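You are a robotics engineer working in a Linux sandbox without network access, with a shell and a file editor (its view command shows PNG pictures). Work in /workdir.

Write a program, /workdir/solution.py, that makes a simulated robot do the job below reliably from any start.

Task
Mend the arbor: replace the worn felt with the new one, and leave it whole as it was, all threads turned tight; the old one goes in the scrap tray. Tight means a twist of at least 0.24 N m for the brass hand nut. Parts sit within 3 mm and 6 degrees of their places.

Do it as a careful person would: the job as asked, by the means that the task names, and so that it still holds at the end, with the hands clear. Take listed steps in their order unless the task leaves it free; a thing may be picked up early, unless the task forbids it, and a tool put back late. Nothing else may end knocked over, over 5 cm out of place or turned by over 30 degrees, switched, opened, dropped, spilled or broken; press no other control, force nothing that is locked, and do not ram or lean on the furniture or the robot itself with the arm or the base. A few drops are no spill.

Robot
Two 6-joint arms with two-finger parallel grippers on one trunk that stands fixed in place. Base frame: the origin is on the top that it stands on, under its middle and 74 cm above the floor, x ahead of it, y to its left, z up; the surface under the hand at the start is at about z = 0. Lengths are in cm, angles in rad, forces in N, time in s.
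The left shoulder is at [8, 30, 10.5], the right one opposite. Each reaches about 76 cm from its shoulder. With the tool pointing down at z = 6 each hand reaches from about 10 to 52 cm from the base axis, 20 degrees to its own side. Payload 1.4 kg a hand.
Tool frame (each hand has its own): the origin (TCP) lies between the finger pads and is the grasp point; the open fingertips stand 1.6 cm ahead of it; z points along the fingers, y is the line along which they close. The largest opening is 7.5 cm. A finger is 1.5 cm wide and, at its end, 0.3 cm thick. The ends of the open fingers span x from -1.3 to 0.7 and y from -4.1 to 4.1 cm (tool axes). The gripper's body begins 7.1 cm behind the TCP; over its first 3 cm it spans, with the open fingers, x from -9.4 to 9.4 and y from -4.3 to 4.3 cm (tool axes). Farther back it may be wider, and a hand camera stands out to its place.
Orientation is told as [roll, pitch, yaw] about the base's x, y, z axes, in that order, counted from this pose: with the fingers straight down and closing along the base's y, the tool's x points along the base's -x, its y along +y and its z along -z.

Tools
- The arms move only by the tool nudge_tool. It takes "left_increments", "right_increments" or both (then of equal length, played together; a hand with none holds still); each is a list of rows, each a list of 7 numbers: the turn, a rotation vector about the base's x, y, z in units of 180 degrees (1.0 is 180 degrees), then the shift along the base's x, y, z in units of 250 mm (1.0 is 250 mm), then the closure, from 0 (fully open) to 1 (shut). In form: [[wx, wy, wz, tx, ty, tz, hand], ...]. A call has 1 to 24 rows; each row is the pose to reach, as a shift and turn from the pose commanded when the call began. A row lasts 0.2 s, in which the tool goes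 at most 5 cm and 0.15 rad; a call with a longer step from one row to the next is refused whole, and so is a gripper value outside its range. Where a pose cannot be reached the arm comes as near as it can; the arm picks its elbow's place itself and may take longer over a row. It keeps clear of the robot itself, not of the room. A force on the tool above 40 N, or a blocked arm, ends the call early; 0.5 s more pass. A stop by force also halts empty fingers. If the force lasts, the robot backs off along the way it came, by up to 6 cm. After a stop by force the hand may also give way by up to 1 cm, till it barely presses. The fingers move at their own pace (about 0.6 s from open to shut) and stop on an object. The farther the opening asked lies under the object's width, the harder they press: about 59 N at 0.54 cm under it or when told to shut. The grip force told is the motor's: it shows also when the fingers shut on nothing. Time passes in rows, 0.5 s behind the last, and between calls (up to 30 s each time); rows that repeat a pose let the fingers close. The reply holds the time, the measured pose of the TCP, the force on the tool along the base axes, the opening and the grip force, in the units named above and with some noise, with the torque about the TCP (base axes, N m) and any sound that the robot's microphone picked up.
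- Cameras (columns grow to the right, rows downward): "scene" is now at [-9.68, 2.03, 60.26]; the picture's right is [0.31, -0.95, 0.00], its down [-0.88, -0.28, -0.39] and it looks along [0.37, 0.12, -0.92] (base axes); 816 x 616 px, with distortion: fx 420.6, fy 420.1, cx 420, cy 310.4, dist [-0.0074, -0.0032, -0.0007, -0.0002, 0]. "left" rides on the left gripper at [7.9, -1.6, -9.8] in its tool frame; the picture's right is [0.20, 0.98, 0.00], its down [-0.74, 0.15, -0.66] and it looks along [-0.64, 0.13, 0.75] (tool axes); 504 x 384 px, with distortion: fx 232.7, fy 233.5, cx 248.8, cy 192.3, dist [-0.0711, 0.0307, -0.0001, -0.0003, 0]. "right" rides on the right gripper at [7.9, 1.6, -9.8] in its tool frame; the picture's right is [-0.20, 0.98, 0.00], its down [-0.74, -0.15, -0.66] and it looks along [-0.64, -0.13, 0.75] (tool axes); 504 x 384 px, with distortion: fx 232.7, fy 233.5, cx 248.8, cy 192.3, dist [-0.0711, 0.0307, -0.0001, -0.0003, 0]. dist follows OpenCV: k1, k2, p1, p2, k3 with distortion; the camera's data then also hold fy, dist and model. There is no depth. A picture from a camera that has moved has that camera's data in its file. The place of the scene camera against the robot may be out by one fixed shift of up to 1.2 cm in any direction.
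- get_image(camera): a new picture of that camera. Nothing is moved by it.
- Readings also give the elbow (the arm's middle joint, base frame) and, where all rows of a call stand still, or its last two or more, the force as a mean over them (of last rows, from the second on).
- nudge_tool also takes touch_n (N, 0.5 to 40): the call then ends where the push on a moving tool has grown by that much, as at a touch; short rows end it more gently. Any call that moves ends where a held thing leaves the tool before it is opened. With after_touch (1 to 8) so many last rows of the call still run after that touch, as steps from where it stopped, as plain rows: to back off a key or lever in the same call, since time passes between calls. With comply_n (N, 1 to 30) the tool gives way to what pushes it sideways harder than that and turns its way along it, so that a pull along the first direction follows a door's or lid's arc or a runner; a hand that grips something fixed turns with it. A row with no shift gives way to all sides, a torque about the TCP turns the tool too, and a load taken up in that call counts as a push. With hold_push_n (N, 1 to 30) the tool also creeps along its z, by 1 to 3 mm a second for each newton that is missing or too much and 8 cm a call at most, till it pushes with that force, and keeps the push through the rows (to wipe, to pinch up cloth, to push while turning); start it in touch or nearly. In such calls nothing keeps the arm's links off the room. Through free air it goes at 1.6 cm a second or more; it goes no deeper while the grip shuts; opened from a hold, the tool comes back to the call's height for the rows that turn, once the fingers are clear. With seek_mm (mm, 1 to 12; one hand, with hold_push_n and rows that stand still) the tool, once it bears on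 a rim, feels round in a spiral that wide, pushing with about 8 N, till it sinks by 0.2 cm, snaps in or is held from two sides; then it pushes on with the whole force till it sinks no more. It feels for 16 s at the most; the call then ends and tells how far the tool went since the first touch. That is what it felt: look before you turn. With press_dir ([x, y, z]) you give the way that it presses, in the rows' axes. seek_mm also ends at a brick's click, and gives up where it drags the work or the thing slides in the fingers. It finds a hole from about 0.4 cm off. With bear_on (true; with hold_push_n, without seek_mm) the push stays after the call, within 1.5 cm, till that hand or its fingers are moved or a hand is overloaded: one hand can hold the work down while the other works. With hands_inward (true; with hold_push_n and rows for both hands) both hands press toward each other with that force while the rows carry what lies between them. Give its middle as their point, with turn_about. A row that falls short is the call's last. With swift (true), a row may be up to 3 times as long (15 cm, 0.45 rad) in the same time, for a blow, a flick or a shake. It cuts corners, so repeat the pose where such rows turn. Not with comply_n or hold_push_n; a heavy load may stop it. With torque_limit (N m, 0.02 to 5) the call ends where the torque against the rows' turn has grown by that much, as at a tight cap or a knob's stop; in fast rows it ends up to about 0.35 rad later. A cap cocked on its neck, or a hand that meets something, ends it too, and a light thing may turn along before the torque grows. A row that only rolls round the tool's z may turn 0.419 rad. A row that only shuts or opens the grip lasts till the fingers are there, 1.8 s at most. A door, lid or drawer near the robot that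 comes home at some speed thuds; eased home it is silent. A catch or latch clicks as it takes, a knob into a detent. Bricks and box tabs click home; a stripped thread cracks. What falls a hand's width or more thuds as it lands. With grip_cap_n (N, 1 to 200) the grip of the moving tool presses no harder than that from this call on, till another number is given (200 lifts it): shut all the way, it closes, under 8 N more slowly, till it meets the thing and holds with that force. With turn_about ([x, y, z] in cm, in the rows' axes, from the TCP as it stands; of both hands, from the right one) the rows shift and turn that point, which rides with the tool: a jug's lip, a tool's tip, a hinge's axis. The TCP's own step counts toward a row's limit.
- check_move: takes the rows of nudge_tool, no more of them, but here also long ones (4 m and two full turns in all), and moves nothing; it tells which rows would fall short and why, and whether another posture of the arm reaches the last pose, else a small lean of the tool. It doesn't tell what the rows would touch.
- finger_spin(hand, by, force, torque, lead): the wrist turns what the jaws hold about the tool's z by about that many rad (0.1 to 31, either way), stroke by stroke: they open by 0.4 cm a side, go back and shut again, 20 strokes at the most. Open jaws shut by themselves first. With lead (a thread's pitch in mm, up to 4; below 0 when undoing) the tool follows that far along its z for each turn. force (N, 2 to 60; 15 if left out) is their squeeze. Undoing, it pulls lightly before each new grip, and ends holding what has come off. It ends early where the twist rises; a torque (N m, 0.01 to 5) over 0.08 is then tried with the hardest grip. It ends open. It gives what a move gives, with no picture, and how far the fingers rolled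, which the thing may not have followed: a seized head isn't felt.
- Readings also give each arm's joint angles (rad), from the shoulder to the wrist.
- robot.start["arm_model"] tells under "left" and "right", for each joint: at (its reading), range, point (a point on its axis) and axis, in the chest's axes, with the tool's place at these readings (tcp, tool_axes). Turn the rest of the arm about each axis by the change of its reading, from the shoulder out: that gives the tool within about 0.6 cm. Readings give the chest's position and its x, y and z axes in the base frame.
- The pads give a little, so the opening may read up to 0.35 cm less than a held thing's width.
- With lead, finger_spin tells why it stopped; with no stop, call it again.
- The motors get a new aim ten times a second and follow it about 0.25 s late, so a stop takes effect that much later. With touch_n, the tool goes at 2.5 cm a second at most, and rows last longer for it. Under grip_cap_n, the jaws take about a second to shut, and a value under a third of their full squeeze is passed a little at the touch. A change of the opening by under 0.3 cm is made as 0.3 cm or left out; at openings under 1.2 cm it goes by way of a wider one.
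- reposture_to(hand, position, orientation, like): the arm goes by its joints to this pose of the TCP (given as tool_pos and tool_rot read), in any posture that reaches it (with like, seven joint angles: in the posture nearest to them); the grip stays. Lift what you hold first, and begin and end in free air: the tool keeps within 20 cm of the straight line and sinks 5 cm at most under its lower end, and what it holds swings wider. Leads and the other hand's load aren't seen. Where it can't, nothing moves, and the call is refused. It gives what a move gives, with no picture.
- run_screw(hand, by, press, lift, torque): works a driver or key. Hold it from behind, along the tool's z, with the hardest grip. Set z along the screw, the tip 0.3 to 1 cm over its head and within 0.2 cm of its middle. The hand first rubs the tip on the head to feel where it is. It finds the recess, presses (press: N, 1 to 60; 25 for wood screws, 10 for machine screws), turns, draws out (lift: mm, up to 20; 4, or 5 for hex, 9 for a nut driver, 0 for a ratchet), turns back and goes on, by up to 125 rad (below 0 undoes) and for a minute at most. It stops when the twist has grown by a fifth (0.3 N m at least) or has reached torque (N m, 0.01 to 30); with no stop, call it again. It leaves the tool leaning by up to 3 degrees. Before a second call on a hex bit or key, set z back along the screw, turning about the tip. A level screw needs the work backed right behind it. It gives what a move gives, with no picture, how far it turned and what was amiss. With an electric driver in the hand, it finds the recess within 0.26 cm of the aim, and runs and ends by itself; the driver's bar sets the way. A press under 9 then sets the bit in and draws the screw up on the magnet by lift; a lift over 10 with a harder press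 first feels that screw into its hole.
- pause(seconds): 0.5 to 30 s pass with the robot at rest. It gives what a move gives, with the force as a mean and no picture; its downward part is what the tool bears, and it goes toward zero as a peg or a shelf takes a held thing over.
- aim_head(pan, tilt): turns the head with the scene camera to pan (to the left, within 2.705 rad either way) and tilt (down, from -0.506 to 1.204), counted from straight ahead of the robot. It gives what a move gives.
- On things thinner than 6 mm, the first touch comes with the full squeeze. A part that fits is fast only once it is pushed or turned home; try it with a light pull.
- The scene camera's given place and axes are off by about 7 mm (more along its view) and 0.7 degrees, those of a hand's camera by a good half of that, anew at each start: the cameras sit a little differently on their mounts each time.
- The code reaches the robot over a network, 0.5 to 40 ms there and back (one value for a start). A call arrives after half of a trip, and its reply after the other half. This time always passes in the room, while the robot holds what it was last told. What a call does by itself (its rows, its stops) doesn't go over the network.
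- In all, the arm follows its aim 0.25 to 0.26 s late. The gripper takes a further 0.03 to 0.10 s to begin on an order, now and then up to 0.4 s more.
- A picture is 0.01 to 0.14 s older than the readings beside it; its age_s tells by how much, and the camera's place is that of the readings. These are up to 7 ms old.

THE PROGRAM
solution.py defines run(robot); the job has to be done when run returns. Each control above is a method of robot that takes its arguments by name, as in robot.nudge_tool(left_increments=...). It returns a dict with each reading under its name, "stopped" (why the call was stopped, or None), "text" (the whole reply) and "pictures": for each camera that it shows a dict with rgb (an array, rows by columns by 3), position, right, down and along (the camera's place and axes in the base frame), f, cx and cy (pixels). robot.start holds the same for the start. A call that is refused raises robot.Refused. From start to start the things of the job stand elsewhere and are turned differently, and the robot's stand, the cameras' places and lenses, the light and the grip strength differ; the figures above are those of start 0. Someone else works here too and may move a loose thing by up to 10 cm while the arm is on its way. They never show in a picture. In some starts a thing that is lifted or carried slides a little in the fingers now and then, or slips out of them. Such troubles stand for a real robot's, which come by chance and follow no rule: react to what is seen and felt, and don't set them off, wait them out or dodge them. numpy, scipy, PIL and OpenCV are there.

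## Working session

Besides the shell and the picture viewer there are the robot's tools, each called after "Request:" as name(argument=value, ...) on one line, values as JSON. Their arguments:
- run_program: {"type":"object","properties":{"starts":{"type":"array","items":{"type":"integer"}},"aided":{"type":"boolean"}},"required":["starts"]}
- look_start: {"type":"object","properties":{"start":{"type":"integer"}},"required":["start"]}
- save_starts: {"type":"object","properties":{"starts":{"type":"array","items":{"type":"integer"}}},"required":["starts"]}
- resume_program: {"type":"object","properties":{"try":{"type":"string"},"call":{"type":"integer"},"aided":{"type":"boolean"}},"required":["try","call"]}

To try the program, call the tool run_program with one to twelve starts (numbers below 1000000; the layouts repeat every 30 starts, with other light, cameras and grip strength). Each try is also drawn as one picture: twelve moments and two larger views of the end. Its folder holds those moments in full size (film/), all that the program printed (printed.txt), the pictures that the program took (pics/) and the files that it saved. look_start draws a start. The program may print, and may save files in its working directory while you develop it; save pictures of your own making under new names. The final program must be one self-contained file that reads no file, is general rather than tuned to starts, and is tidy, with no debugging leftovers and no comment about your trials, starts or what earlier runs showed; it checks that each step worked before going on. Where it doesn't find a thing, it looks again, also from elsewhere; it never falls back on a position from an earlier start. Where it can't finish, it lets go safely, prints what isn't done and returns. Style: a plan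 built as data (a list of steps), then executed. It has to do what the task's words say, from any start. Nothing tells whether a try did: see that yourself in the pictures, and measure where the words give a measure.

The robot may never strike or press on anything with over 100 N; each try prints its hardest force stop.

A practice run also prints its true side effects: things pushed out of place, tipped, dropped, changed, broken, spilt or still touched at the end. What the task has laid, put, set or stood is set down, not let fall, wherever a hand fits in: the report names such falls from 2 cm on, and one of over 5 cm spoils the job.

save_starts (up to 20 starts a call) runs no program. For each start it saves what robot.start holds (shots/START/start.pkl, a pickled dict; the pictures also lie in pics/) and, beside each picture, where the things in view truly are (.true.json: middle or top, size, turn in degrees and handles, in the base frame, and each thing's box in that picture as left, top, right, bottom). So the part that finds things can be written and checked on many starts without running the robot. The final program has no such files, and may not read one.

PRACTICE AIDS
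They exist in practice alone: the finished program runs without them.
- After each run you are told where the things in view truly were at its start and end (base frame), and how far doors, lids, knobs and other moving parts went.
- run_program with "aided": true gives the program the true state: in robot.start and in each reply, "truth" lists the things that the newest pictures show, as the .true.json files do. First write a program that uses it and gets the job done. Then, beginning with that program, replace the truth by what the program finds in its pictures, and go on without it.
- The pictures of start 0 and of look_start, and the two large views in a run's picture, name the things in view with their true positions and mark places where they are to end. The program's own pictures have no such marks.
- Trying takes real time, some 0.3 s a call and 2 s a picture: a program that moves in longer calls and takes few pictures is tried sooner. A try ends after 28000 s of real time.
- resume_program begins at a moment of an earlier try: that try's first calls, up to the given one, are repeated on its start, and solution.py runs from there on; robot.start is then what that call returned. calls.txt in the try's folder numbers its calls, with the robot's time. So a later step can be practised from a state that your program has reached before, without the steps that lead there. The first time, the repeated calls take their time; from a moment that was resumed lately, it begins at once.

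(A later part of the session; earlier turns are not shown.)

```bash
cd /workdir; cat src/50_job.py
```

```text
# ---------------------------------------------------------------- the job

GRIP_X = -0.15
FIRM_GRIP, SOFT_GRIP, SPINNING_GRIP = 50, 15, 20
HOVER = 16.8
STROKE = 3.2
THREAD_START = 13.05
RUNNING_TORQUE, TIGHT_TORQUE = 0.2, 0.4


def grasp_of(depth):
    """A part's top face in the tool frame, with the fingertips so far down its side."""
    return Pose(np.array([GRIP_X, 0, FINGER_REACH - depth]), TOOL_DOWN)


def apart(a, b):
    return np.linalg.norm((np.asarray(a) - b)[..., :2], axis=-1)


class Job:
    """What is known of the bench, and the things that the hand can do there."""

    def __init__(self, robot):
        self.robot, self.hand = robot, Hand(robot)
        self.arbor = self.tray = self.leaflet = self.bare_mat = None
        self.stack = {part: part.seat + part.height for part in (WORN_FELT, FLANGE, NUT)}
        self.loose, self.missing = {}, set()
        self.held = self.grasp = None

    # ------------------------------------------------------------ looking

    def overview(self):
        view = View(self.robot.get_image(camera='scene')['pictures']['scene'])
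        view.mat = view.commonest_tint(grid((0, 28), (-20, 28), 0.7))
        return view

    def cover_fixtures(self, view):
        view.cover(self.leaflet(leaflet_border(n=40)[:, :3]))
        view.cover(self.arbor(np.vstack([circle(0, 0, z, COLLAR_RADIUS, 12)[:, :3] for z in (2, NEW_FELT.seat)])))
        for part, top in self.stack.items():
            cover_part(view, part, self.arbor @ upright(top * UP))
        return view

    def cover_held(self, view):
        if self.held:
            cover_part(view, self.held, self.hand.tool @ self.grasp)
        return view

    def survey(self):
        view = self.overview()
        found = [find(view, looks, BENCH) for looks in (arbor_looks(self.stack), TRAY_LOOKS, LEAFLET_LOOKS)]
        if any(pose is None for pose in found):
            raise Trouble('the arbor, the tray or the leaflet is not in sight')
        self.arbor, self.tray, self.leaflet = map(levelled, found)
        self.map_mat(self.cover_fixtures(view))
        if not self.spot(NEW_FELT, view, BENCH):
            self.missing.add(NEW_FELT)

    def map_mat(self, view):
        places = grid(*BENCH, 1.5)
        patch = np.vstack([circle(0, 0, 0, radius, 8 * radius)[:, :3] for radius in (1, 2, 3, 4)])
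        self.bare_mat = places[view.share(view.likeness(MAT), places[:, None] + patch) > 0.9]

    def spot(self, part, view, area):
        """Note where a loose part lies, if it shows in this area."""
        found = find(view, looks_of(part), area, part.height)
        if found is not None:
            self.loose[part] = found.p
            self.missing.discard(part)
        return found is not None

    def views(self, near):
        """Views of the bench from one place after another."""
        yield self.hand.look()
        yield self.overview()
        shoulder = self.hand.chain.points[0]
        for place in (near, self.arbor.p, (self.arbor.p + shoulder) / 2 + [6, 3, 0], self.tray.p):
            for roll in (0, 1.5, -1.5):
                if any(self.try_travel([*place[:2], height, roll]) for height in (HOVER, 13, 10)):
                    yield self.hand.look()
            yield self.overview()

    def search(self, part):
        near = self.loose.get(part, self.arbor.p)
        if not any(self.spot(part, self.cover_held(self.cover_fixtures(view)), BENCH) for view in self.views(near)):
            raise Trouble(f'the {part.name} is nowhere to be seen')

    def check_bench(self, view, place):
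        """Make sure that no loose part has been moved to near this place."""
        for part, known in list(self.loose.items()):
            if part is not WORN_FELT and self.spot(part, view, around(place, 9)) and apart(self.loose[part], known) > 2:
                raise Trouble(f'the {part.name} has been moved')

    def calibrate(self):
        """Learn where the camera sits on the hand, and how the arm's readings are off, from above the arbor."""
        hand = self.hand
        hand.open()
        toward_shoulder = (hand.chain.points[0] - self.arbor.p) * [1, 1, 0]
        self.travel([*self.arbor.p[:2] + 4 * toward_shoulder[:2] / np.linalg.norm(toward_shoulder), HOVER, 0])
        fit = fit_camera_mount(hand.picture(), hand.told_mount, hand.gap)
        if fit.support < 0.6:
            raise Trouble('the fingers do not show clearly')
        hand.mount = fit.pose
        view = hand.look()
        hand.mat = view.mat = view.commonest_tint(self.bare_mat)
        plate = arbor_looks(self.stack)._replace(yaws=[heading(self.arbor.R[:, 0])])
        fits = [fit_arbor_afresh(view, self.stack, guess) for guess, _ in likely_places(view, plate, around(self.arbor.p, 5))]
        fit = max(fits, key=lambda fit: fit.support, default=None)
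        if fit is None or fit.support < 0.6:
            raise Trouble('the hand does not see the arbor')
        hand.learn(self.arbor @ fit.pose.inverse @ hand.tool)
        for roll in (1.4, -1.4):
            self.travel([*self.arbor.p[:2], HOVER, roll])
            self.sight_arbor(hand.look())

    def sight_arbor(self, view, below=np.inf):
        """The arbor's pose as the hand sees it from where it is."""
        hand, outline = self.hand, arbor_outline(self.stack, high=below)
        start = self.cover_held(view).slid(outline, self.arbor, 5)[0]
        fit = view.fit(outline, self.arbor, spread(0.15, 0.006), start, hand.tool.p)
        if fit.support < 0.55:
            raise Trouble('the arbor does not look as it should')
        true_tool = self.arbor @ fit.pose.inverse @ hand.tool
        if not self.held:
            hand.learn(true_tool)
        return hand.tool @ true_tool.inverse @ self.arbor

    def gauge(self, part):
        """See how high the topmost part sits on the spindle; returns the arbor's pose."""
        view = self.hand.look()
        arbor = self.sight_arbor(view, part.seat + 0.01)
        view, outline = view.from_pose(self.hand.tool @ self.hand.mount), part_outline(part)
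        expected = arbor @ upright(self.stack[part] * UP)
        fit = view.fit(outline, expected, spread(0.04, 0.01, height=0.5), view.slid(outline, expected, 6)[0])
        if fit.support < 0.5:
            raise Trouble(f'the {part.name} does not show on the spindle')
        self.stack[part] = arbor.inverse(fit.pose.p)[2]
        return arbor

    def check_grasp(self):
        """See how the held part lies in the fingers; returns the view."""
        hand, part = self.hand, self.held
        if hand.gap < 1.5 * part.radius:
            raise Slip(f'the {part.name} is no longer in the fingers')
        view = hand.look()
        local = View(view.picture, hand.mount)
        outline = part_outline(part, min(1, (hand.gap + 0.15) / (2 * part.radius)) if part.soft else 1)
        loose = [0.4, 0.02, 0.3, 0.01, 0.08, 0.01]
        fit = local.fit(outline, self.grasp, loose, local.slid(outline, self.grasp, 6)[0])
        if fit.support < 0.7:
            guesses = [self.grasp.moved([0, 0, sag], [0, tilt, 0]) for sag in (0, 0.5) for tilt in (-0.3, -0.15, 0, 0.15, 0.3)]
            fit = max((local.fit(outline, guess, loose, local.slid(outline, guess, 20)[0]) for guess in guesses), key=lambda fit: fit.support)
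        if fit.support < 0.5:
            raise Trouble(f'the {part.name} lies askew in the fingers')
        self.grasp = fit.pose
        return view

    # ------------------------------------------------------------ getting about

    def solids(self, without=None):
        x, y, z = TRAY
        solids = [box(self.arbor, [0, 0, BOLT_TOP / 2], [*PLATE[:2], BOLT_TOP / 2]),
                  post(self.arbor.p, 0, NEW_FELT.seat, 2.6), post(self.arbor.p, 0, SPINDLE_TOP, 1.2),
                  post([0, 0], 0, 8, 5.7), post([0, 0], 0, 60, 3.5), post(self.hand.chain.points[0], 0, 20, 6.),
                  box(self.leaflet.moved(0, LEAFLET_LEAN * self.leaflet.R[:, 1]), [6, 0, LEAFLET_LENGTH / 2 - 3],
                      [7, LEAFLET_HALF_WIDTH + 0.5, LEAFLET_LENGTH / 2 + 3])]
        for side in (-1, 1):
            solids += [box(self.tray, [side * x, 0, z / 2], [0.4, y, z / 2]), box(self.tray, [0, side * y, z / 2], [x, 0.4, z / 2])]
        solids += [post(self.arbor.p, 0, top, part.radius) for part, top in self.stack.items()]
        return solids + [post(top, 0, top[2], part.radius) for part, top in self.loose.items() if part is not without]

    def router(self, gap=None, without=None):
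        shape = hand_shape(self.hand.gap if gap is None else gap)
        if self.held:
            rims = [circle(0, 0, z, share * self.held.radius, 14)[:, :3] for z in (0, -self.held.height) for share in (0.5, 1)]
            shape = np.vstack([shape, self.grasp(np.vstack(rims))])
        return Router(self.hand, shape, self.solids(without))

    def try_travel(self, station):
        way = self.router().route(np.array(station, float))
        if way:
            self.hand.go(*way, pace=3.2)
        return bool(way)

    def travel(self, station):
        if not self.try_travel(station):
            raise Trouble('there is no clear way')

    def landing(self, stations, router, merit=0.):
        """The best of these low stations to which the hand can come straight down."""
        above = np.c_[stations[:, :2], np.full(len(stations), TRAVEL_HEIGHTS[0]), stations[:, 3]]
        room = np.min([router.clearance(stations + share * (above - stations)) for share in np.linspace(0, 1, 4)], 0)
        merit = merit + np.minimum(room, 2.5) + 2 * np.minimum(room, 0.6) - 0.3 * np.abs(stations[:, 3])
        usable = (room > 0.1) & router.reachable(stations) & router.reachable(above)
        for best in np.flatnonzero(usable)[np.argsort(-merit[usable])][:30]:
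            if self.hand.can_follow(router.poses(np.array([above[best], stations[best]]))):
                return above[best], stations[best]
        raise Trouble('the hand cannot get down there')

    def tool_for(self, top, grasp, yaw):
        """The tool pose at which a part, so grasped, stands upright with its top face here."""
        tool = pointing_down([0, 0, 0], yaw)
        R = rotation(np.cross(tool.R @ grasp.R[:, 2], UP)) @ tool.R
        return Pose(top - R @ grasp.p, R)

    def on_axis(self, arbor, top, grasp, roll):
        yaw = self.hand.chain.bearing(self.arbor.p) + roll
        return arbor @ self.arbor.inverse @ self.tool_for(self.arbor(top * UP), grasp, yaw)

    def steer(self, aim, tolerance, tries=4):
        """Look and move until the tool is where aim() wants it."""
        for _ in range(tries):
            goal = aim()
            shift, turn = self.hand.tool.way_to(goal)
            if np.linalg.norm(shift * [1, 1, 0.6]) < tolerance and np.linalg.norm(turn[:2]) < 0.015:
                break
            self.hand.go(goal, pace=1., dither=True)
        return goal

    def rise_to(self, height, pace=1.):
        if self.hand.tool.p[2] < height - 0.3:
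            self.hand.rise(height - self.hand.tool.p[2], pace=pace)

    # ------------------------------------------------------------ taking and laying down

    def grip(self, part, grasp, force=None):
        self.hand.shut(force or (SOFT_GRIP if part.soft else FIRM_GRIP))
        if not 0.8 < self.hand.gap / (2 * part.radius) < 1.04:
            raise Trouble(f'the fingers did not close on the {part.name}')
        self.held, self.grasp = part, grasp

    def let_go(self):
        self.hand.open(2 * self.held.radius + 1.3)
        self.held = self.grasp = None

    def fetch(self, part):
        if self.held is part and part not in self.stack:
            return
        if part not in self.stack:
            self.pick_up(part)
        elif part is NUT:
            self.unscrew()
        else:
            self.take_off(part)

    def lift_off(self):
        del self.stack[self.held]
        self.rise_to(HOVER, 0.8)
        self.check_grasp()

    def take_off(self, part):
        hand, grasp = self.hand, grasp_of(part.grip_depth)
        hand.open()
        self.travel([*self.arbor.p[:2], HOVER, 0])
        self.steer(lambda: self.on_axis(self.sight_arbor(hand.look()), self.stack[part], grasp, 0), 0.1)
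        self.grip(part, grasp)
        self.lift_off()

    def pick_up(self, part):
        hand = self.hand
        hand.open()
        if part in self.missing:
            self.search(part)
        rolls = np.linspace(-ROLL_LIMIT, ROLL_LIMIT, 21)
        depths = np.array([part.grip_depth, 0.8])
        stations = np.array([[*self.loose[part] + (FINGER_REACH - depth) * UP, roll] for depth in depths for roll in rolls])
        above, low = self.landing(stations, self.router(without=part), np.repeat(depths, len(rolls)))
        self.travel(above)
        depth, yaw = self.loose[part][2] + FINGER_REACH - low[2], heading(-hand.tool.R[:, 0])

        def aim(height):
            view = self.cover_fixtures(hand.look())
            self.check_bench(view, low)
            if not self.spot(part, view, around(low, 2.5)):
                self.missing.add(part)
                raise Trouble(f'the {part.name} is not where it was')
            return self.tool_for(self.loose[part] + height * UP, grasp_of(depth), yaw)
        hand.go(self.steer(lambda: aim(depth + 0.5), 0.15).moved(-(depth + 0.5) * UP), pace=0.6)
        self.steer(lambda: aim(0), 0.15, 1)
        self.grip(part, grasp_of(depth))
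        del self.loose[part]
        self.rise_to(TRAVEL_HEIGHTS[0])
        self.check_grasp()

    def come_over(self, places, floor, merit=0.):
        """Carry the held part to above the best of these places; returns where its top face is to go."""
        top = floor + self.held.height
        rolls = np.linspace(-1.6, 1.6, 9)
        stations = np.array([[*place[:2], top + self.grasp.p[2], roll] for place in places for roll in rolls])
        above, low = self.landing(stations, self.router(OPENING), np.repeat(merit + np.zeros(len(places)), len(rolls)))
        self.travel(above)
        return np.array([*low[:2], top])

    def set_down(self, top):
        hand, part = self.hand, self.held
        goal = self.tool_for(top, self.grasp, heading(-hand.tool.R[:, 0]))
        hand.go(goal.moved(UP), pace=1.5)
        hand.go(goal.moved(-0.15 * UP), pace=0.3)
        self.let_go()
        self.loose[part] = top
        self.rise_to(TRAVEL_HEIGHTS[0], 1.5)

    def lay_aside(self, part):
        self.fetch(part)
        places = self.bare_mat[apart(self.bare_mat, self.arbor.p) < 20]
        crowding = sum(np.maximum(0, 10 - apart(places, top)) for top in self.loose.values())
        openness = (apart(places[:, None], self.bare_mat) < 5).sum(1) / 20
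        top = self.come_over(places, 0., openness - crowding - 0.1 * apart(places, self.arbor.p))
        self.check_bench(self.cover_held(self.cover_fixtures(self.check_grasp())), top)
        self.set_down(top)

    def scrap(self, part):
        self.fetch(part)
        top = self.come_over([self.tray.p], TRAY_FLOOR)
        tray = find(self.cover_held(self.cover_fixtures(self.check_grasp())), TRAY_LOOKS, around(top, 2.5))
        if tray is None:
            raise Trouble('the tray is not where it was')
        self.tray = levelled(tray)
        self.set_down(np.r_[tray.p[:2], top[2]])

    # ------------------------------------------------------------ the spindle

    def aim_over_spindle(self, underside, roll):
        arbor = self.sight_arbor(self.check_grasp())
        return self.on_axis(arbor, underside + self.held.height, self.grasp, roll)

    def enter_spindle(self, roll):
        """Bring the held part's hole onto the spindle's end, circling a little as it comes down."""
        hand = self.hand
        self.travel([*self.arbor.p[:2], HOVER + 0.3, roll])
        for circling in (0.1, 0.2, 0.3):
            self.steer(lambda: self.aim_over_spindle(SPINDLE_TOP + 0.35, roll), 0.05, 5)
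            start, turns = hand.tool, np.linspace(0, 1, 17)[1:]
            hand.go(*(start.moved([*circling * np.sin(np.pi * turn) * np.array([np.cos(19 * turn), np.sin(19 * turn)]), -0.95 * turn]) for turn in turns))
            if hand.tool.way_to(self.aim_over_spindle(SPINDLE_TOP - 0.22, roll))[0][2] > 0:
                return
            hand.rise(1., pace=0.4)
        raise Trouble(f'the {self.held.name} does not go onto the spindle')

    def slip_on(self, part):
        hand = self.hand
        if part not in self.stack:
            self.fetch(part)
            self.enter_spindle(0)
            hand.go(self.on_axis(self.arbor, part.seat + part.height - 0.1, self.grasp, 0), pace=0.4)
            self.let_go()
            self.stack[part] = part.seat + part.height
        self.rise_to(part.seat + part.height + 3.5, 1.5)
        self.gauge(part)
        if abs(self.stack[part] - part.height - part.seat) > 0.25:
            raise Trouble(f'the {part.name} is not on its seat')
        self.stack[part] = part.seat + part.height
        self.rise_to(HOVER, 1.5)

    # ------------------------------------------------------------ the thread

    def turn_nut(self, angle, sink=0., step=0.14, **options):
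        """Turn the held nut about its axis, following the thread. Returns why it stopped early."""
        start = self.hand.tool
        hub = start(self.grasp.p)
        poses = [start.moved((share * angle * THREAD_PITCH / (2 * np.pi) - sink) * UP, share * angle * UP, hub)
                 for share in np.linspace(0, 1, 1 + int(np.ceil(abs(angle) / step)))[1:]]
        stopped = self.hand.follow(poses, **options)
        turned = wrap(start.way_to(self.hand.tool)[1][2] - angle / 2) + angle / 2
        self.stack[NUT] = max(NUT.seat + NUT.height, self.stack[NUT] + turned * THREAD_PITCH / (2 * np.pi))
        return stopped

    def regrip_nut(self, roll, force):
        hand, grasp = self.hand, grasp_of(NUT.grip_depth)
        if self.held:
            self.let_go()
            now = self.router().station(hand.tool)[3]
            rolls = np.linspace(now, roll, 2 + int(abs(roll - now) / 0.143))[1:]
            hand.go(*(self.on_axis(self.arbor, self.stack[NUT], grasp, between) for between in rolls))
        else:
            hand.open()
            self.travel([*self.arbor.p[:2], HOVER + 0.3, roll])
        for _ in range(3):
            arbor = self.gauge(NUT)
            goal = self.on_axis(arbor, self.stack[NUT], grasp, roll)
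            miss = np.linalg.norm(goal.p - hand.tool.p)
            if miss > 0.12:
                hand.go(goal, pace=1.)
            if miss < 0.5:
                break
        self.grip(NUT, grasp, force)

    def nut_comes_off(self):
        """Pull lightly; the hand goes back if the nut stays."""
        hand, start = self.hand, self.hand.tool
        hand.rise(0.6, pace=0.2)
        if hand.tool.p[2] - start.p[2] > 0.35:
            return True
        hand.rise(-0.6, pace=0.3)
        return False

    def unscrew(self):
        for _ in range(24):
            self.regrip_nut(-STROKE / 2, FIRM_GRIP)
            self.turn_nut(STROKE)
            if self.stack[NUT] - NUT.height > THREAD_START - 0.2 and self.nut_comes_off():
                return self.lift_off()
        raise Trouble('the nut does not come off')
```

```bash
cd /workdir; cat dev/build.sh dev/resume.sh dev/wrap.py dev/replay.py dev/t2.py; echo ------; cat dev/x4.py; echo -----; cat dev/x3.py
```

```text
#!/bin/bash
# build.sh [experiment]: sources (+ experiment) + wrapper -> solution.py ; build.sh final: sources only
cd /workdir
if [ "$1" = final ]; then cat src/*.py > solution.py; elif [ -n "$1" ]; then cat src/[1-5]*.py dev/$1.py dev/wrap.py > solution.py; else cat src/*.py dev/wrap.py > solution.py; fi
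python3 -m py_compile solution.py && wc -l solution.py; rm -rf __pycache__
#!/bin/bash
# resume.sh RUN CALL : make the built solution replay that run's log up to the call
cd /workdir; d=$(ls -d runs/$1* | tail -1)
sed -i "s#^RESUME = None#RESUME = ('/workdir/$d/log.pkl', $2)#" solution.py; grep -n "^$2 " $d/calls.txt; tail -1 $d/calls.txt


# ======== development wrapper
import pickle, time, traceback, sys
np.set_printoptions(precision=2, suppress=True, linewidth=200)
LOG, TRACE, TRUTH = [], [], {}
RESUME = None
def say(*a):
    TRACE.append(' '.join(str(x) for x in a))
class Logged:
    def __init__(s, robot):
        s.robot, s.start, s.Refused = robot, robot.start, robot.Refused
        s.old = pickle.load(open(RESUME[0], 'rb'))[:RESUME[1] + 1] if RESUME else []
        if s.old: s.start = s.old[0][2]
        LOG.append(('start', {}, s.start))
    def __getattr__(s, name):
        def call(**kw):
            if len(LOG) < len(s.old):
                assert s.old[len(LOG)][0] == name, (len(LOG), name, s.old[len(LOG)][0]); r = s.old[len(LOG)][2]
            else: r = getattr(s.robot, name)(**kw)
            LOG.append((name, kw, r))
            for t in r.get('truth', []): TRUTH[t['name']] = t
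            if name == 'nudge_tool':
                rows = kw['left_increments']; e = np.array(rows[-1])
                extra = [l for l in r['text'].split('\n') if not l.startswith(('right', 'left_', 'chest', 'head', 't:', 'left joints'))]
                say(' ' * DEPTH[0], '#%d' % (len(LOG) - 1), 't%.0f' % r['t'], 'n%d' % len(rows), 'd', e[3:6] * 25, 'w%.2f' % (e[2] * np.pi), '->', np.array(r['left_tool_pos']), 'yaw%.3f' % r['left_tool_rot'][2], 'F', r['left_force'], 'Mz', r['left_moment'][2], 'gap', r['left_finger_gap'], *extra)
            elif name == 'get_image':
                tr = [(t['name'][:5], t['centre'], t['tilt']) for t in r.get('truth', []) if t['name'] in ('brass hand nut', 'steel flange', 'worn felt', 'new felt')]
                if tr != LAST[0]: say(' ' * DEPTH[0], '#%d' % (len(LOG) - 1), 'pic', kw['camera'], [t for t in tr if t not in LAST[0]])
                else: say(' ' * DEPTH[0], '#%d' % (len(LOG) - 1), 'pic', kw['camera'])
                LAST[0] = tr
            elif name == 'check_move' and 'short' in r['text']: say(' ' * DEPTH[0], 'check', r['text'][:130])
            return r
        return call
DEPTH, LAST, FITS = [0], [[]], []
def brief(x):
    if isinstance(x, Part): return x.name
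    if isinstance(x, Pose): return '%s tilt%s' % (x.p, np.degrees(x.R[:2, 2]).round(1))
    if isinstance(x, (tuple, list)) and len(x) < 5: return '(' + ','.join(brief(y) for y in x) + ')'
    if isinstance(x, np.ndarray): return str(x) if x.size < 7 else 'array'
    if isinstance(x, float): return '%.2f' % x
    return str(x) if isinstance(x, (int, str, bool, np.bool_, type(None))) else '.'
def traced(cls, name, quiet):
    f = getattr(cls, name)
    def g(self, *a, **k):
        if not quiet: say(' ' * DEPTH[0] + name, *map(brief, a))
        DEPTH[0] += 1; n = len(FITS)
        try: r = f(self, *a, **k)
        except Trouble as e:
            if not getattr(e, 'said', 0): say(' ' * DEPTH[0], 'TROUBLE in', name, e, FITS[n:][-3:]); e.said = 1
            raise
        finally: DEPTH[0] -= 1
        if name == 'check_grasp': say(' ' * DEPTH[0] + ' grasp', brief(self.grasp), FITS[n:][-3:])
        elif name == 'sight_arbor': say(' ' * DEPTH[0] + ' arbor', brief(self.arbor.inverse @ r), FITS[n:][-3:], 'tool', self.hand.tool.p)
        elif name == 'gauge': say(' ' * DEPTH[0] + ' gauge %.2f' % self.stack[a[0]], FITS[-1:])
        elif r is not None and name != 'steer': say(' ' * DEPTH[0] + name, '=', brief(r))
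        return r
    setattr(cls, name, g)
for _n, _f in list(vars(Job).items()):
    if type(_f).__name__ == 'function' and _n not in ('__init__', 'solids', 'router', 'tool_for', 'on_axis', 'cover_fixtures', 'overview', 'aim_over_spindle', 'cover_held', 'views', 'try_travel', 'rise_to', 'spot', 'check_bench', 'map_mat', 'landing', 'fetch'):
        traced(Job, _n, _n in ('check_grasp', 'sight_arbor', 'steer', 'gauge', 'let_go', 'grip'))
_fit = View.fit
def _logged_fit(self, outline, *a, **k):
    r = _fit(self, outline, *a, **k); FITS.append((round(r.support, 2), r.count)); SHOWN.append((len(LOG) - 1, self, outline, r)) if KEEP else None
    return r
View.fit = _logged_fit; SHOWN, KEEP = [], False
_find = find
def find(*a, **k):
    n = len(FITS); r = _find(*a, **k)
    if len(FITS) > n: say(' ' * DEPTH[0] + ' find', [c for c, v in globals().items() if v is a[1].colour][0], brief(r), FITS[n:])
    return r
_run = run
def run(robot):
    t = time.time()
    try: _run(Logged(robot))
    except Exception: say(traceback.format_exc()); print(traceback.format_exc()[-200:])
    finally:
        if not KEEP:
            pickle.dump(LOG, open('log.pkl', 'wb')); open('trace.txt', 'w').write('\n'.join(TRACE) + '\n')
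        print('calls', len(LOG), 'real', round(time.time() - t), 'cpu', round(time.process_time()), 'troubles', [l.strip()[:90] for l in TRACE if 'TROUBLE' in l][:6])
# usage: exec, then replay('010_start2'[, experiment]) ; fills SHOWN/TRACE
import glob,sys
def replay(run_name, exp=None, upto=100000):
    G=globals()
    files=sorted(glob.glob('/workdir/src/[1-5]*.py'))+[f'/workdir/dev/{exp}.py'] if exp else sorted(glob.glob('/workdir/src/*.py'))
    for f in files+['/workdir/dev/wrap.py']: exec(compile(open(f).read(),f,'exec'),G)
    G['KEEP']=True; G['RESUME']=(sorted(glob.glob(f'/workdir/runs/{run_name}*'))[0]+'/log.pkl',upto)
    class End(BaseException): pass
    class R:
        start=None; Refused=type('Refused',(Exception,),{})
        def __getattr__(s,n): raise End()
    try: G['run'](R())
    except End: pass
_s=open('/workdir/dev/tools.py').read(); exec(_s[_s.index('def zoom'):])
def overlay(entry,k=3,box=None,gamma=.7):
    n,v,o,f=entry; _,px,_=v.trace(o,f.pose)
    if box is None:
        if len(px)==0: px=np.array([[250,190.]])
        lo=np.maximum(px.min(0)-25,0).astype(int); hi=(px.max(0)+25).astype(int); box=(*lo,*hi)
    im=zoom(v.rgb,*box,k,[(px,(0,0,255))],gamma)
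    cv2.putText(im,'%d %.2f'%(n,f.support),(2,12),0,.45,(0,255,255)); return im
import sys,glob,pickle,json,time
for f in sorted(glob.glob('/workdir/src/[1-8]*.py')): exec(open(f).read())
np.set_printoptions(precision=2, suppress=True, linewidth=170)
def load(n): return pickle.load(open(sorted(glob.glob(f'/workdir/runs/{n}*'))[-1]+'/log.pkl','rb'))
src=open('/workdir/dev/tools.py').read(); exec(src[src.index('def zoom'):])
def read_pose(r,side='left'): return Pose(np.array(r[side+'_tool_pos']),Rotation.from_euler('xyz',r[side+'_tool_rot']).as_matrix()@TOOL_DOWN)
def shot(s):
    st=pickle.load(open(f'/workdir/shots/{s}/start.pkl','rb'))
    T={}
    for cam in ('right','left','scene'):
        for t in json.load(open(f'/workdir/shots/{s}/pics/000_{cam}.true.json'))['things']:
            if t['name']=='leaflet' and t['centre'][1]>45: continue
            T[t['name']]=t
    return st,T
------


def run(robot):
    job = Job(robot); hand = job.hand
    job.survey(); job.calibrate()
    job.lay_aside(NUT); job.lay_aside(FLANGE); job.scrap(WORN_FELT)
    job.slip_on(NEW_FELT); job.slip_on(FLANGE)
-----


def run(robot):
    job = Job(robot); hand = job.hand
    def print(*a, **k):
        if len(LOG) > 352: sys.stdout.write(' '.join(map(str, a)) + k.get('end', '\n'))
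    job.survey(); job.calibrate()
    job.regrip_nut(0.5, 200)
    def state():
        hand.picture(); T = TRUTH['brass hand nut']
        print('(%.0f %.0f M%.2f F%.0f g%.2f)' % (np.degrees(heading(-hand.read.R[:, 0])), T['yaw'], hand.moment[2], hand.force[2], hand.gap), end=' '); return T['yaw']
    y = state()
    for target in (0.4, 0.6, 0.8):
        print('\nundo')
        for k in range(22):
            job.turn_nut(0.012 if hand.moment[2] < 0.1 else 0.03, 0., 0.02)
            if abs(wrap(np.radians(state() - y))) > 0.05: break
        job.turn_nut(0.2); state()
        print('\ntighten', target)
        for k in range(30):
            job.turn_nut(-0.08 if hand.moment[2] < 0.17 else -0.02, 0., 0.04); y = state()
            if hand.moment[2] > target: break
    job.regrip_nut(STROKE / 2, 200)
    for rep in range(24):
        job.turn_nut(0.25); a = hand.moment[2]
        stopped = job.turn_nut(-1.0, (0., 0.3, -0.3)[rep % 3], 0.05, torque_limit=0.6)
        print('undoM %.2f' % a, 'stop' if stopped else 'free', end=' '); state(); print()
        if job.router().station(hand.tool)[3] < -0.6 or rep % 3 == 2: job.regrip_nut(STROKE / 2 - 0.4, 200)
    for rep in range(12):
        job.regrip_nut(0.2, 200)
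        job.turn_nut(1.4); state(); 
        stopped = job.turn_nut(-2.4, 0., (0.14, 0.1, 0.05)[rep % 3], **({'torque_limit': 0.6} if rep < 6 else {}))
        print('stop' if stopped else 'free', end=' '); state(); print([l for l in LOG[-2][2]['text'].split('\n') if 'heard' in l])
    job.let_go(); job.rise_to(HOVER)
```

View /workdir/start0/pics/000_scene.png

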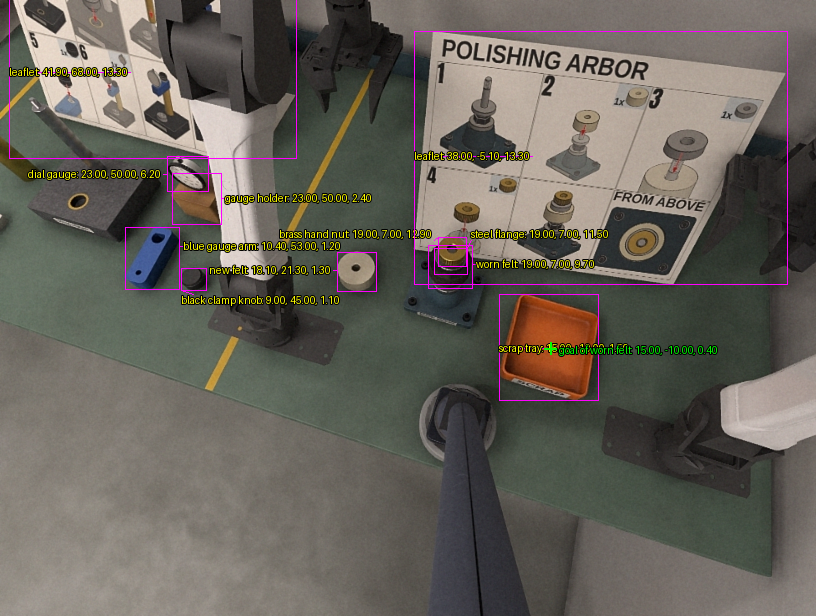

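```bash
cd /workdir; ls runs/015_start2 runs/016_start2; sed -n 1,400p runs/015_start2/trace.txt | cut -c1-190 | awk 'NR<40 || (NR>200 && NR<330)'
```

```text
runs/015_start2:
calls.txt
film
film.png
log.pkl
pics
printed.txt
solution.py
trace.txt

runs/016_start2:
calls.txt
film
film.png
log.pkl
pics
printed.txt
solution.py
trace.txt
survey
  #1 pic scene [('new f', [25.6, 18.8, 1.3], 0), ('steel', [19.0, 7.0, 11.5], 0), ('brass', [19.0, 7.0, 12.9], 0), ('worn ', [19.0, 7.0, 9.7], 0)]
  find BLUE [18.09  6.14  0.06] tilt[0.5 0. ] [(0.92, 428), (0.26, 440), (0.24, 437), (0.7, 416)]
  find ORANGE [ 14.32 -10.87  -0.02] tilt[0.4 0.2] [(0.6, 96), (0.82, 96), (0.43, 96), (0.24, 96)]
  find PAPER [36.03  3.51  0.53] tilt[ 0.1 -0.5] [(0.68, 120), (0.36, 89), (0.49, 120), (0.23, 105)]
  find CREAM [24.78 18.01  2.5 ] tilt[ 0. -0.] [(0.99, 122)]
calibrate
  #2 t3 n1 d [0. 0. 0.] w0.00 -> [30.59 29.69 12.75] yaw0.000 F [-0.7, -0.2, -0.3] Mz -0.04 gap 7.49
 travel (16.28,9.71,16.80,0)
   #3 t5 n9 d [-14.31 -19.98   4.05] w-1.10 -> [16.32  9.74 16.79] yaw-1.103 F [-1.2, 3.6, -3.8] Mz -0.03 gap 7.49
  #4 pic left
  #5 pic left
 travel (18.09,6.14,16.80,1.40)
   #6 t10 n14 d [ 2.7  -3.06  0.24] w1.36 -> [19.01  6.61 16.96] yaw0.257 F [2.2, -4.0, 2.8] Mz 0.05 gap 7.49
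  #7 pic left
  arbor [ 0.11 -0.02 -0.03] tilt[-0.   0.1] [(0.92, 387)] tool [18.03  5.99 16.77]
 travel (18.09,6.14,16.80,-1.40)
   #8 t14 n20 d [-0.11 -0.28  0.11] w-2.80 -> [19.01  6.25 17.14] yaw-2.539 F [1.3, -2.0, 0.8] Mz 0.04 gap 7.49
  #9 pic left
  arbor [ 0.07 -0.01  0.05] tilt[-0.3  0.2] [(0.9, 387)] tool [18.05  6.23 16.81]
lay_aside brass hand nut
 unscrew
  regrip_nut -1.60 50
    #10 t15 n1 d [0. 0. 0.] w0.00 -> [19.01  6.25 17.14] yaw-2.539 F [0.3, -1.6, 0.3] Mz -0.02 gap 7.49
   travel (18.09,6.14,17.10,-1.60)
     #11 t16 n2 d [-0.17  0.11  0.34] w-0.21 -> [18.76  6.48 17.42] yaw-2.744 F [-0.8, 0.7, -0.9] Mz 0.09 gap 7.49
     #12 pic left
     arbor [ 0.11 -0.01  0.  ] tilt[-0.2  0.1] [(0.89, 268)] tool [17.81  6.44 17.05]
    gauge 13.90 [(0.94, 118)]
    #13 t18 n4 d [ 0.47 -0.22 -2.99] w0.00 -> [19.04  6.25 14.59] yaw-2.747 F [-0.9, -1.5, 1.4] Mz 0.01 gap 7.49
     #14 pic left
     arbor [ 0.08 -0.01  0.01] tilt[-0.3  0.1] [(0.84, 269)] tool [18.1   6.2  14.21]
    gauge 13.91 [(0.95, 116)]
    #15 t19 n1 d [ 0.14  0.02 -0.13] w0.00 -> [19.16  6.28 14.3 ] yaw-2.747 F [-0.4, 2.7, -1.9] Mz -0.04 gap 7.49
     #16 t21 n1 d [0. 0. 0.] w0.00 -> [19.28  6.33 14.3 ] yaw-2.746 F [-1.5, 1.0, 0.3] Mz 0.01 gap 3.51
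  turn_nut 3.20
    #17 t26 n23 d [-0.08  0.24 -0.03] w-3.08 -> [18.9   6.65 14.14] yaw0.433 F [2.9, -3.9, 0.8] Mz -0.1 gap 3.55
  regrip_nut -1.60 50
     #18 t27 n1 d [0. 0. 0.] w0.00 -> [19.04  6.64 14.11] yaw0.445 F [-0.4, 0.3, -1.1] Mz -0.08 gap 4.91
   #111 t211 n4 d [-0.05  0.21 -1.12] w-0.00 -> [29.97 -1.44  2.37] yaw-2.180 F [3.0, -6.3, 1.9] Mz 0.0 gap 4.1
    #112 t212 n1 d [0. 0. 0.] w0.00 -> [29.96 -1.44  2.37] yaw-2.180 F [0.0, -0.8, 1.1] Mz 0.01 gap 5.62
   #113 t213 n4 d [-0.02  0.04  5.45] w-0.00 -> [29.85 -1.27  7.3 ] yaw-2.182 F [-2.7, 6.8, -1.6] Mz -0.01 gap 5.62
scrap worn felt
 take_off worn felt
   #114 t214 n1 d [0. 0. 0.] w0.00 -> [29.86 -1.25  7.33] yaw-2.182 F [-0.1, 2.1, -0.1] Mz 0.01 gap 7.49
  travel (18.09,6.14,16.80,0)
    #115 t217 n11 d [-10.89   7.82   9.71] w1.04 -> [19.2   6.35 17.31] yaw-1.145 F [0.0, 0.1, -1.5] Mz -0.06 gap 7.49
    #116 pic left [('steel', [30.0, -0.6, 0.6], 0)]
    arbor [-0.03  0.02  0.05] tilt[ 0.2 -0. ] [(0.9, 243)] tool [18.17  5.96 17.11]
    #117 t221 n17 d [-0.1   0.29 -6.35] w0.00 -> [18.96  6.87 10.94] yaw-1.143 F [0.1, 0.8, -0.7] Mz -0.01 gap 7.49
    #118 pic left
    arbor [-0.15 -0.06  0.05] tilt[ 0.3 -0.1] [(0.87, 245)] tool [17.87  6.5  10.71]
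    #119 t224 n11 d [ 0.04 -0.3   0.04] w-0.00 -> [19.05  6.54 10.97] yaw-1.143 F [-0.3, 0.9, 0.0] Mz 0.01 gap 7.49
    #120 pic left
    arbor [-0.06 -0.04  0.04] tilt[ 0.2 -0.1] [(0.86, 243)] tool [17.96  6.22 10.74]
    #121 t226 n1 d [0. 0. 0.] w0.00 -> [19.09  6.43 11.01] yaw-1.147 F [2.7, -1.6, 2.7] Mz -0.1 gap 5.3
  lift_off
    #122 t228 n8 d [-0.03  0.06  6.06] w-0.00 -> [19.01  6.63 16.99] yaw-1.148 F [-2.1, 5.4, -4.6] Mz -0.07 gap 5.69
     #123 pic left [('worn ', [18.9, 7.1, 15.7], 0)]
    grasp [-0.02  0.   -0.16] tilt[0.2 0.1] [(0.84, 116)]
 come_over ([ 14.32 -10.87   0.  ]) 0.40
  travel [ 14.32 -10.87   7.5    0.  ]
    #125 t230 n9 d [ -4.29 -17.11  -9.3 ] w-0.26 -> [ 14.78 -10.47   7.86] yaw-1.405 F [-0.8, 3.6, 0.1] Mz -0.01 gap 5.69
 come_over = [ 14.32 -10.87   2.9 ]
   #126 pic left [('worn ', [15.1, -9.7, 6.0], 1)]
  grasp [-0.03  0.   -0.15] tilt[0.2 0.1] [(0.88, 116)]
  find ORANGE [ 15.51 -11.61  -0.63] tilt[0.2 0.2] [(0.88, 64), (0.56, 59), (0.54, 57), (0.16, 43)]
 set_down [ 15.51 -11.61   2.9 ]
   #127 t232 n3 d [ 1.15 -0.81 -3.91] w0.00 -> [ 15.74 -11.48   4.1 ] yaw-1.409 F [0.6, -4.5, 1.2] Mz -0.03 gap 5.69
   #128 t233 n5 d [-0.02  0.23 -1.26] w0.00 -> [ 15.76 -11.25   3.47] yaw-1.408 F [-1.1, 2.5, 2.7] Mz 0.0 gap 5.69
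    #129 t234 n1 d [0. 0. 0.] w0.00 -> [ 15.68 -11.21   2.9 ] yaw-1.410 F [0.3, -0.1, 0.5] Mz -0.03 gap 7.1
   #130 t235 n4 d [-0.01  0.05  4.84] w-0.00 -> [ 15.75 -11.01   7.26] yaw-1.411 F [-0.5, 1.3, 0.1] Mz -0.03 gap 7.1
slip_on new felt
 pick_up new felt
   #131 t236 n1 d [0. 0. 0.] w0.00 -> [ 15.78 -11.05   7.46] yaw-1.410 F [-0.2, 2.2, -0.7] Mz 0.01 gap 7.49
  travel [24.05 17.65  7.5   0.95]
    #133 t240 n17 d [ 9.71 29.31  0.3 ] w1.72 -> [25.66 18.2   7.77] yaw0.307 F [-1.9, 0.6, -0.6] Mz 0.0 gap 7.49
    #134 pic left [('worn ', [16.0, -10.4, 1.7], 0)]
    find CREAM [24.2  18.17  2.24] tilt[ 0.1 -0.1] [(0.97, 116)]
    find BRASS None [(0.08, 120)]
    find CREAM [24.2  18.17  2.24] tilt[ 0.1 -0.1] [(0.97, 116)]
    #135 t244 n14 d [-0.12  0.55 -3.22] w0.00 -> [25.4  18.84  4.49] yaw0.311 F [0.3, 0.4, -0.2] Mz -0.01 gap 7.49
    #136 pic left
    find CREAM [24.12 18.14  2.22] tilt[ 0.1 -0.2] [(0.97, 116), (0.03, 65)]
    find BRASS None [(0.03, 94)]
    find CREAM [24.12 18.14  2.22] tilt[ 0.1 -0.2] [(0.97, 116)]
   #137 t246 n4 d [ 0.06 -0.13 -2.25] w-0.00 -> [25.56 18.66  2.42] yaw0.311 F [0.7, -0.6, 1.4] Mz -0.02 gap 7.49
    #138 pic left
    find CREAM [24.08 18.06  2.25] tilt[ 0.2 -0.1] [(0.97, 115)]
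    find BRASS None [(0.04, 112)]
    find CREAM [24.08 18.06  2.25] tilt[ 0.2 -0.1] [(0.97, 115)]
    #139 t249 n11 d [-0.12 -0.04 -0.18] w-0.00 -> [25.35 18.6   2.09] yaw0.305 F [0.3, 0.2, 0.1] Mz -0.01 gap 7.49
    #140 t251 n1 d [0. 0. 0.] w0.00 -> [25.27 18.56  2.1 ] yaw0.307 F [2.9, -0.7, 0.3] Mz -0.06 gap 5.34
   #141 t252 n6 d [-0.06  0.02  5.66] w-0.00 -> [25.22 18.72  7.62] yaw0.302 F [0.2, 0.5, -1.8] Mz -0.02 gap 5.19
    #142 pic left [('new f', [25.4, 18.9, 6.8], 0)]
   grasp [-0.32  0.01 -0.3 ] tilt[-0.2 -0.1] [(0.88, 116)]
 enter_spindle 0
  travel (18.09,6.14,17.10,0)
    #143 t256 n13 d [ -6.28 -12.13   9.72] w-1.45 -> [19.09  6.39 17.5 ] yaw-1.138 F [1.6, -1.3, 1.6] Mz -0.03 gap 5.19
     #144 pic left [('new f', [19.0, 6.6, 16.3], 0)]
    grasp [-0.32  0.01 -0.29] tilt[-0.  -0.3] [(0.88, 116)]
    arbor [-0.02 -0.04  0.01] tilt[ 0.2 -0.1] [(0.98, 173)] tool [18.06  5.98 17.25]
    #145 t259 n12 d [-0.07  0.38 -1.28] w-0.01 -> [19.02  6.83 16.15] yaw-1.149 F [0.1, 0.7, 0.3] Mz -0.01 gap 5.19
     #146 pic left [('new f', [18.9, 7.1, 15.0], 1)]
    grasp [-0.32  0.01 -0.3 ] tilt[ 0.1 -0.4] [(0.91, 116)]
    arbor [0.02 0.   0.01] tilt[ 0.1 -0.1] [(0.99, 158)] tool [17.96  6.43 15.89]
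   #147 t263 n16 d [ 0.   -0.01 -0.95] w0.00 -> [19.05  6.81 15.61] yaw-1.147 F [0.6, -1.1, 2.2] Mz 0.05 gap 5.19
    #148 pic left [('new f', [19.0, 7.1, 14.5], 0)]
   grasp [-0.32  0.01 -0.3 ] tilt[ 0.  -0.4] [(0.9, 116)]
   arbor [-0.02 -0.04 -0.05] tilt[ 0.1 -0. ] [(0.99, 155)] tool [17.97  6.42 15.34]
   #149 t264 n3 d [-0.01  0.01  1.  ] w-0.00 -> [18.96  6.97 16.17] yaw-1.149 F [-0.2, 1.0, -2.6] Mz 0.0 gap 5.19
     #150 pic left [('new f', [18.9, 7.2, 15.0], 0)]
    grasp [-0.32  0.   -0.3 ] tilt[ 0.  -0.5] [(0.91, 116)]
    arbor [-0.03  0.01  0.02] tilt[ 0.1 -0.1] [(0.99, 154)] tool [17.91  6.58 15.94]
    #151 t267 n11 d [ 0.03 -0.16  0.03] w0.01 -> [19.01  6.7  16.21] yaw-1.143 F [0.8, 0.1, 0.2] Mz 0.01 gap 5.19
     #152 pic left [('new f', [18.9, 6.9, 15.1], 1)]
    grasp [-0.32  0.   -0.3 ] tilt[-0.  -0.5] [(0.9, 116)]
    arbor [-0.01  0.02  0.03] tilt[ 0.1 -0.1] [(0.99, 159)] tool [17.97  6.3  15.98]
    #153 t270 n11 d [-0.01  0.12  0.  ] w-0.00 -> [18.99  6.84 16.28] yaw-1.143 F [-0.7, 0.3, 0.2] Mz 0.04 gap 5.19
     #154 pic left [('new f', [18.9, 7.1, 15.1], 1)]
    grasp [-0.32  0.   -0.3 ] tilt[ 0.  -0.5] [(0.91, 116)]
    arbor [0.01 0.01 0.  ] tilt[ 0.1 -0.1] [(0.95, 157)] tool [17.92  6.45 16.04]
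    #155 t272 n11 d [ 0.06 -0.04 -0.08] w-0.00 -> [19.03  6.83 16.17] yaw-1.143 F [0.7, -0.5, 0.6] Mz 0.02 gap 5.19
     #156 pic left [('new f', [19.0, 7.1, 15.0], 0)]
    grasp [-0.32  0.   -0.3 ] tilt[-0.  -0.5] [(0.9, 116)]
    arbor [-0.03 -0.   -0.02] tilt[ 0.1 -0.1] [(0.99, 158)] tool [17.97  6.44 15.9 ]
   #157 t276 n16 d [ 0.   -0.01 -0.95] w0.00 -> [19.07  6.78 15.22] yaw-1.143 F [2.0, -2.9, 2.1] Mz 0.02 gap 5.19
    #158 pic left [('new f', [19.0, 7.0, 14.1], 0)]
   grasp [-0.33  0.   -0.3 ] tilt[-0.  -0.6] [(0.89, 116)]
   arbor [-0.03 -0.03  0.01] tilt[ 0.1 -0. ] [(0.97, 153)] tool [17.98  6.37 14.97]
  #159 t279 n12 d [-0.02  0.02 -4.47] w-0.00 -> [18.98  6.66 10.84] yaw-1.148 F [2.2, -4.4, 2.1] Mz 0.05 gap 5.73
   #160 t280 n1 d [0. 0. 0.] w0.00 -> [19.05  6.77 10.84] yaw-1.147 F [0.7, -1.0, 0.0] Mz 0.02 gap 7.14
  #161 t281 n3 d [-0.02  0.04  3.83] w0.00 -> [19.06  6.91 14.53] yaw-1.147 F [1.1, -3.2, -0.4] Mz 0.04 gap 7.14
   #162 pic left [('new f', [19.0, 7.0, 9.7], 0)]
   arbor [-0.03  0.06  0.02] tilt[ 0.1 -0.1] [(0.92, 120)] tool [17.98  6.53 14.25]
  gauge 10.92 [(0.84, 116)]
  #163 t282 n2 d [-0.01  0.02  2.54] w0.00 -> [18.94  7.02 17.23] yaw-1.147 F [-1.4, 2.6, -1.7] Mz -0.04 gap 7.14
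slip_on steel flange
 pick_up steel flange
   #164 t283 n1 d [0. 0. 0.] w0.00 -> [18.97  6.92 17.24] yaw-1.149 F [-0.1, 1.5, -1.1] Mz -0.03 gap 7.49
  travel [29.   -1.5   7.5  -1.14]
    #166 t286 n11 d [10.72 -8.39 -9.38] w-0.97 -> [29.68 -1.59  7.85] yaw-2.117 F [1.3, -3.2, 1.3] Mz 0.06 gap 7.49
    #167 pic left
    find STEEL [29.11 -1.32  1.11] tilt[0. 0.] [(0.96, 93)]
    find STEEL [29.11 -1.32  1.11] tilt[0. 0.] [(0.96, 93), (0.3, 44)]
    #168 t290 n15 d [ 0.44  0.21 -4.29] w0.00 -> [30.07 -1.29  3.47] yaw-2.121 F [-3.4, 6.5, -1.1] Mz -0.07 gap 7.49
    #169 pic left
    find STEEL [28.85 -1.41  1.13] tilt[ 0.1 -0. ] [(0.88, 120), (0.18, 33), (0.02, 43), (0.19, 32)]
    find STEEL [28.85 -1.41  1.13] tilt[ 0.1 -0. ] [(0.88, 120)]
    #170 t293 n11 d [-0.24 -0.19  0.12] w0.00 -> [29.93 -1.51  3.52] yaw-2.110 F [-0.3, -0.3, 0.5] Mz 0.02 gap 7.49
    #171 pic left
    find STEEL [28.99 -1.38  1.16] tilt[0.1 0. ] [(0.9, 119), (0.27, 120), (0.15, 27)]
    find STEEL [28.99 -1.38  1.16] tilt[0.1 0. ] [(0.9, 119)]
   #172 t294 n3 d [ 0.03  0.09 -1.28] w-0.01 -> [29.8  -1.46  2.45] yaw-2.117 F [-3.6, 7.5, -0.7] Mz -0.04 gap 7.49
    #173 pic left
    find STEEL [28.85 -1.41  1.14] tilt[-0. -0.] [(0.89, 120), (0.1, 61), (0.13, 47), (0.04, 69)]
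    find STEEL [28.85 -1.41  1.14] tilt[-0. -0.] [(0.89, 120)]
    #174 t296 n1 d [0. 0. 0.] w0.00 -> [29.9  -1.43  2.3 ] yaw-2.122 F [-0.2, 0.3, 0.5] Mz 0.01 gap 4.1
   #175 t298 n6 d [-0.03  0.05  5.56] w0.00 -> [29.79 -1.27  7.2 ] yaw-2.121 F [0.1, 0.2, -2.1] Mz 0.0 gap 4.1
    #176 pic left [('steel', [29.8, -0.5, 5.4], 1)]
   grasp [-0.23  0.01  0.88] tilt[ 0.6 -0.1] [(0.88, 121)]
 enter_spindle 0
  travel (18.09,6.14,17.10,0)
    #177 t302 n15 d [-10.64   7.71  10.15] w0.98 -> [19.32  6.17 17.83] yaw-1.142 F [-0.1, 0.0, -0.8] Mz 0.01 gap 4.1
     #178 pic left [('steel', [19.2, 6.5, 16.2], 1)]
    grasp [-0.22  0.01  0.87] tilt[ 0.4 -0.1] [(0.92, 121)]
    arbor [-0.02  0.06  0.05] tilt[0.2 0.1] [(0.94, 203)] tool [18.3   5.78 17.6 ]
    #179 t304 n12 d [-0.25  0.62 -1.83] w-0.00 -> [19.04  6.98 16.05] yaw-1.144 F [0.4, -3.6, 0.6] Mz 0.03 gap 4.1
```

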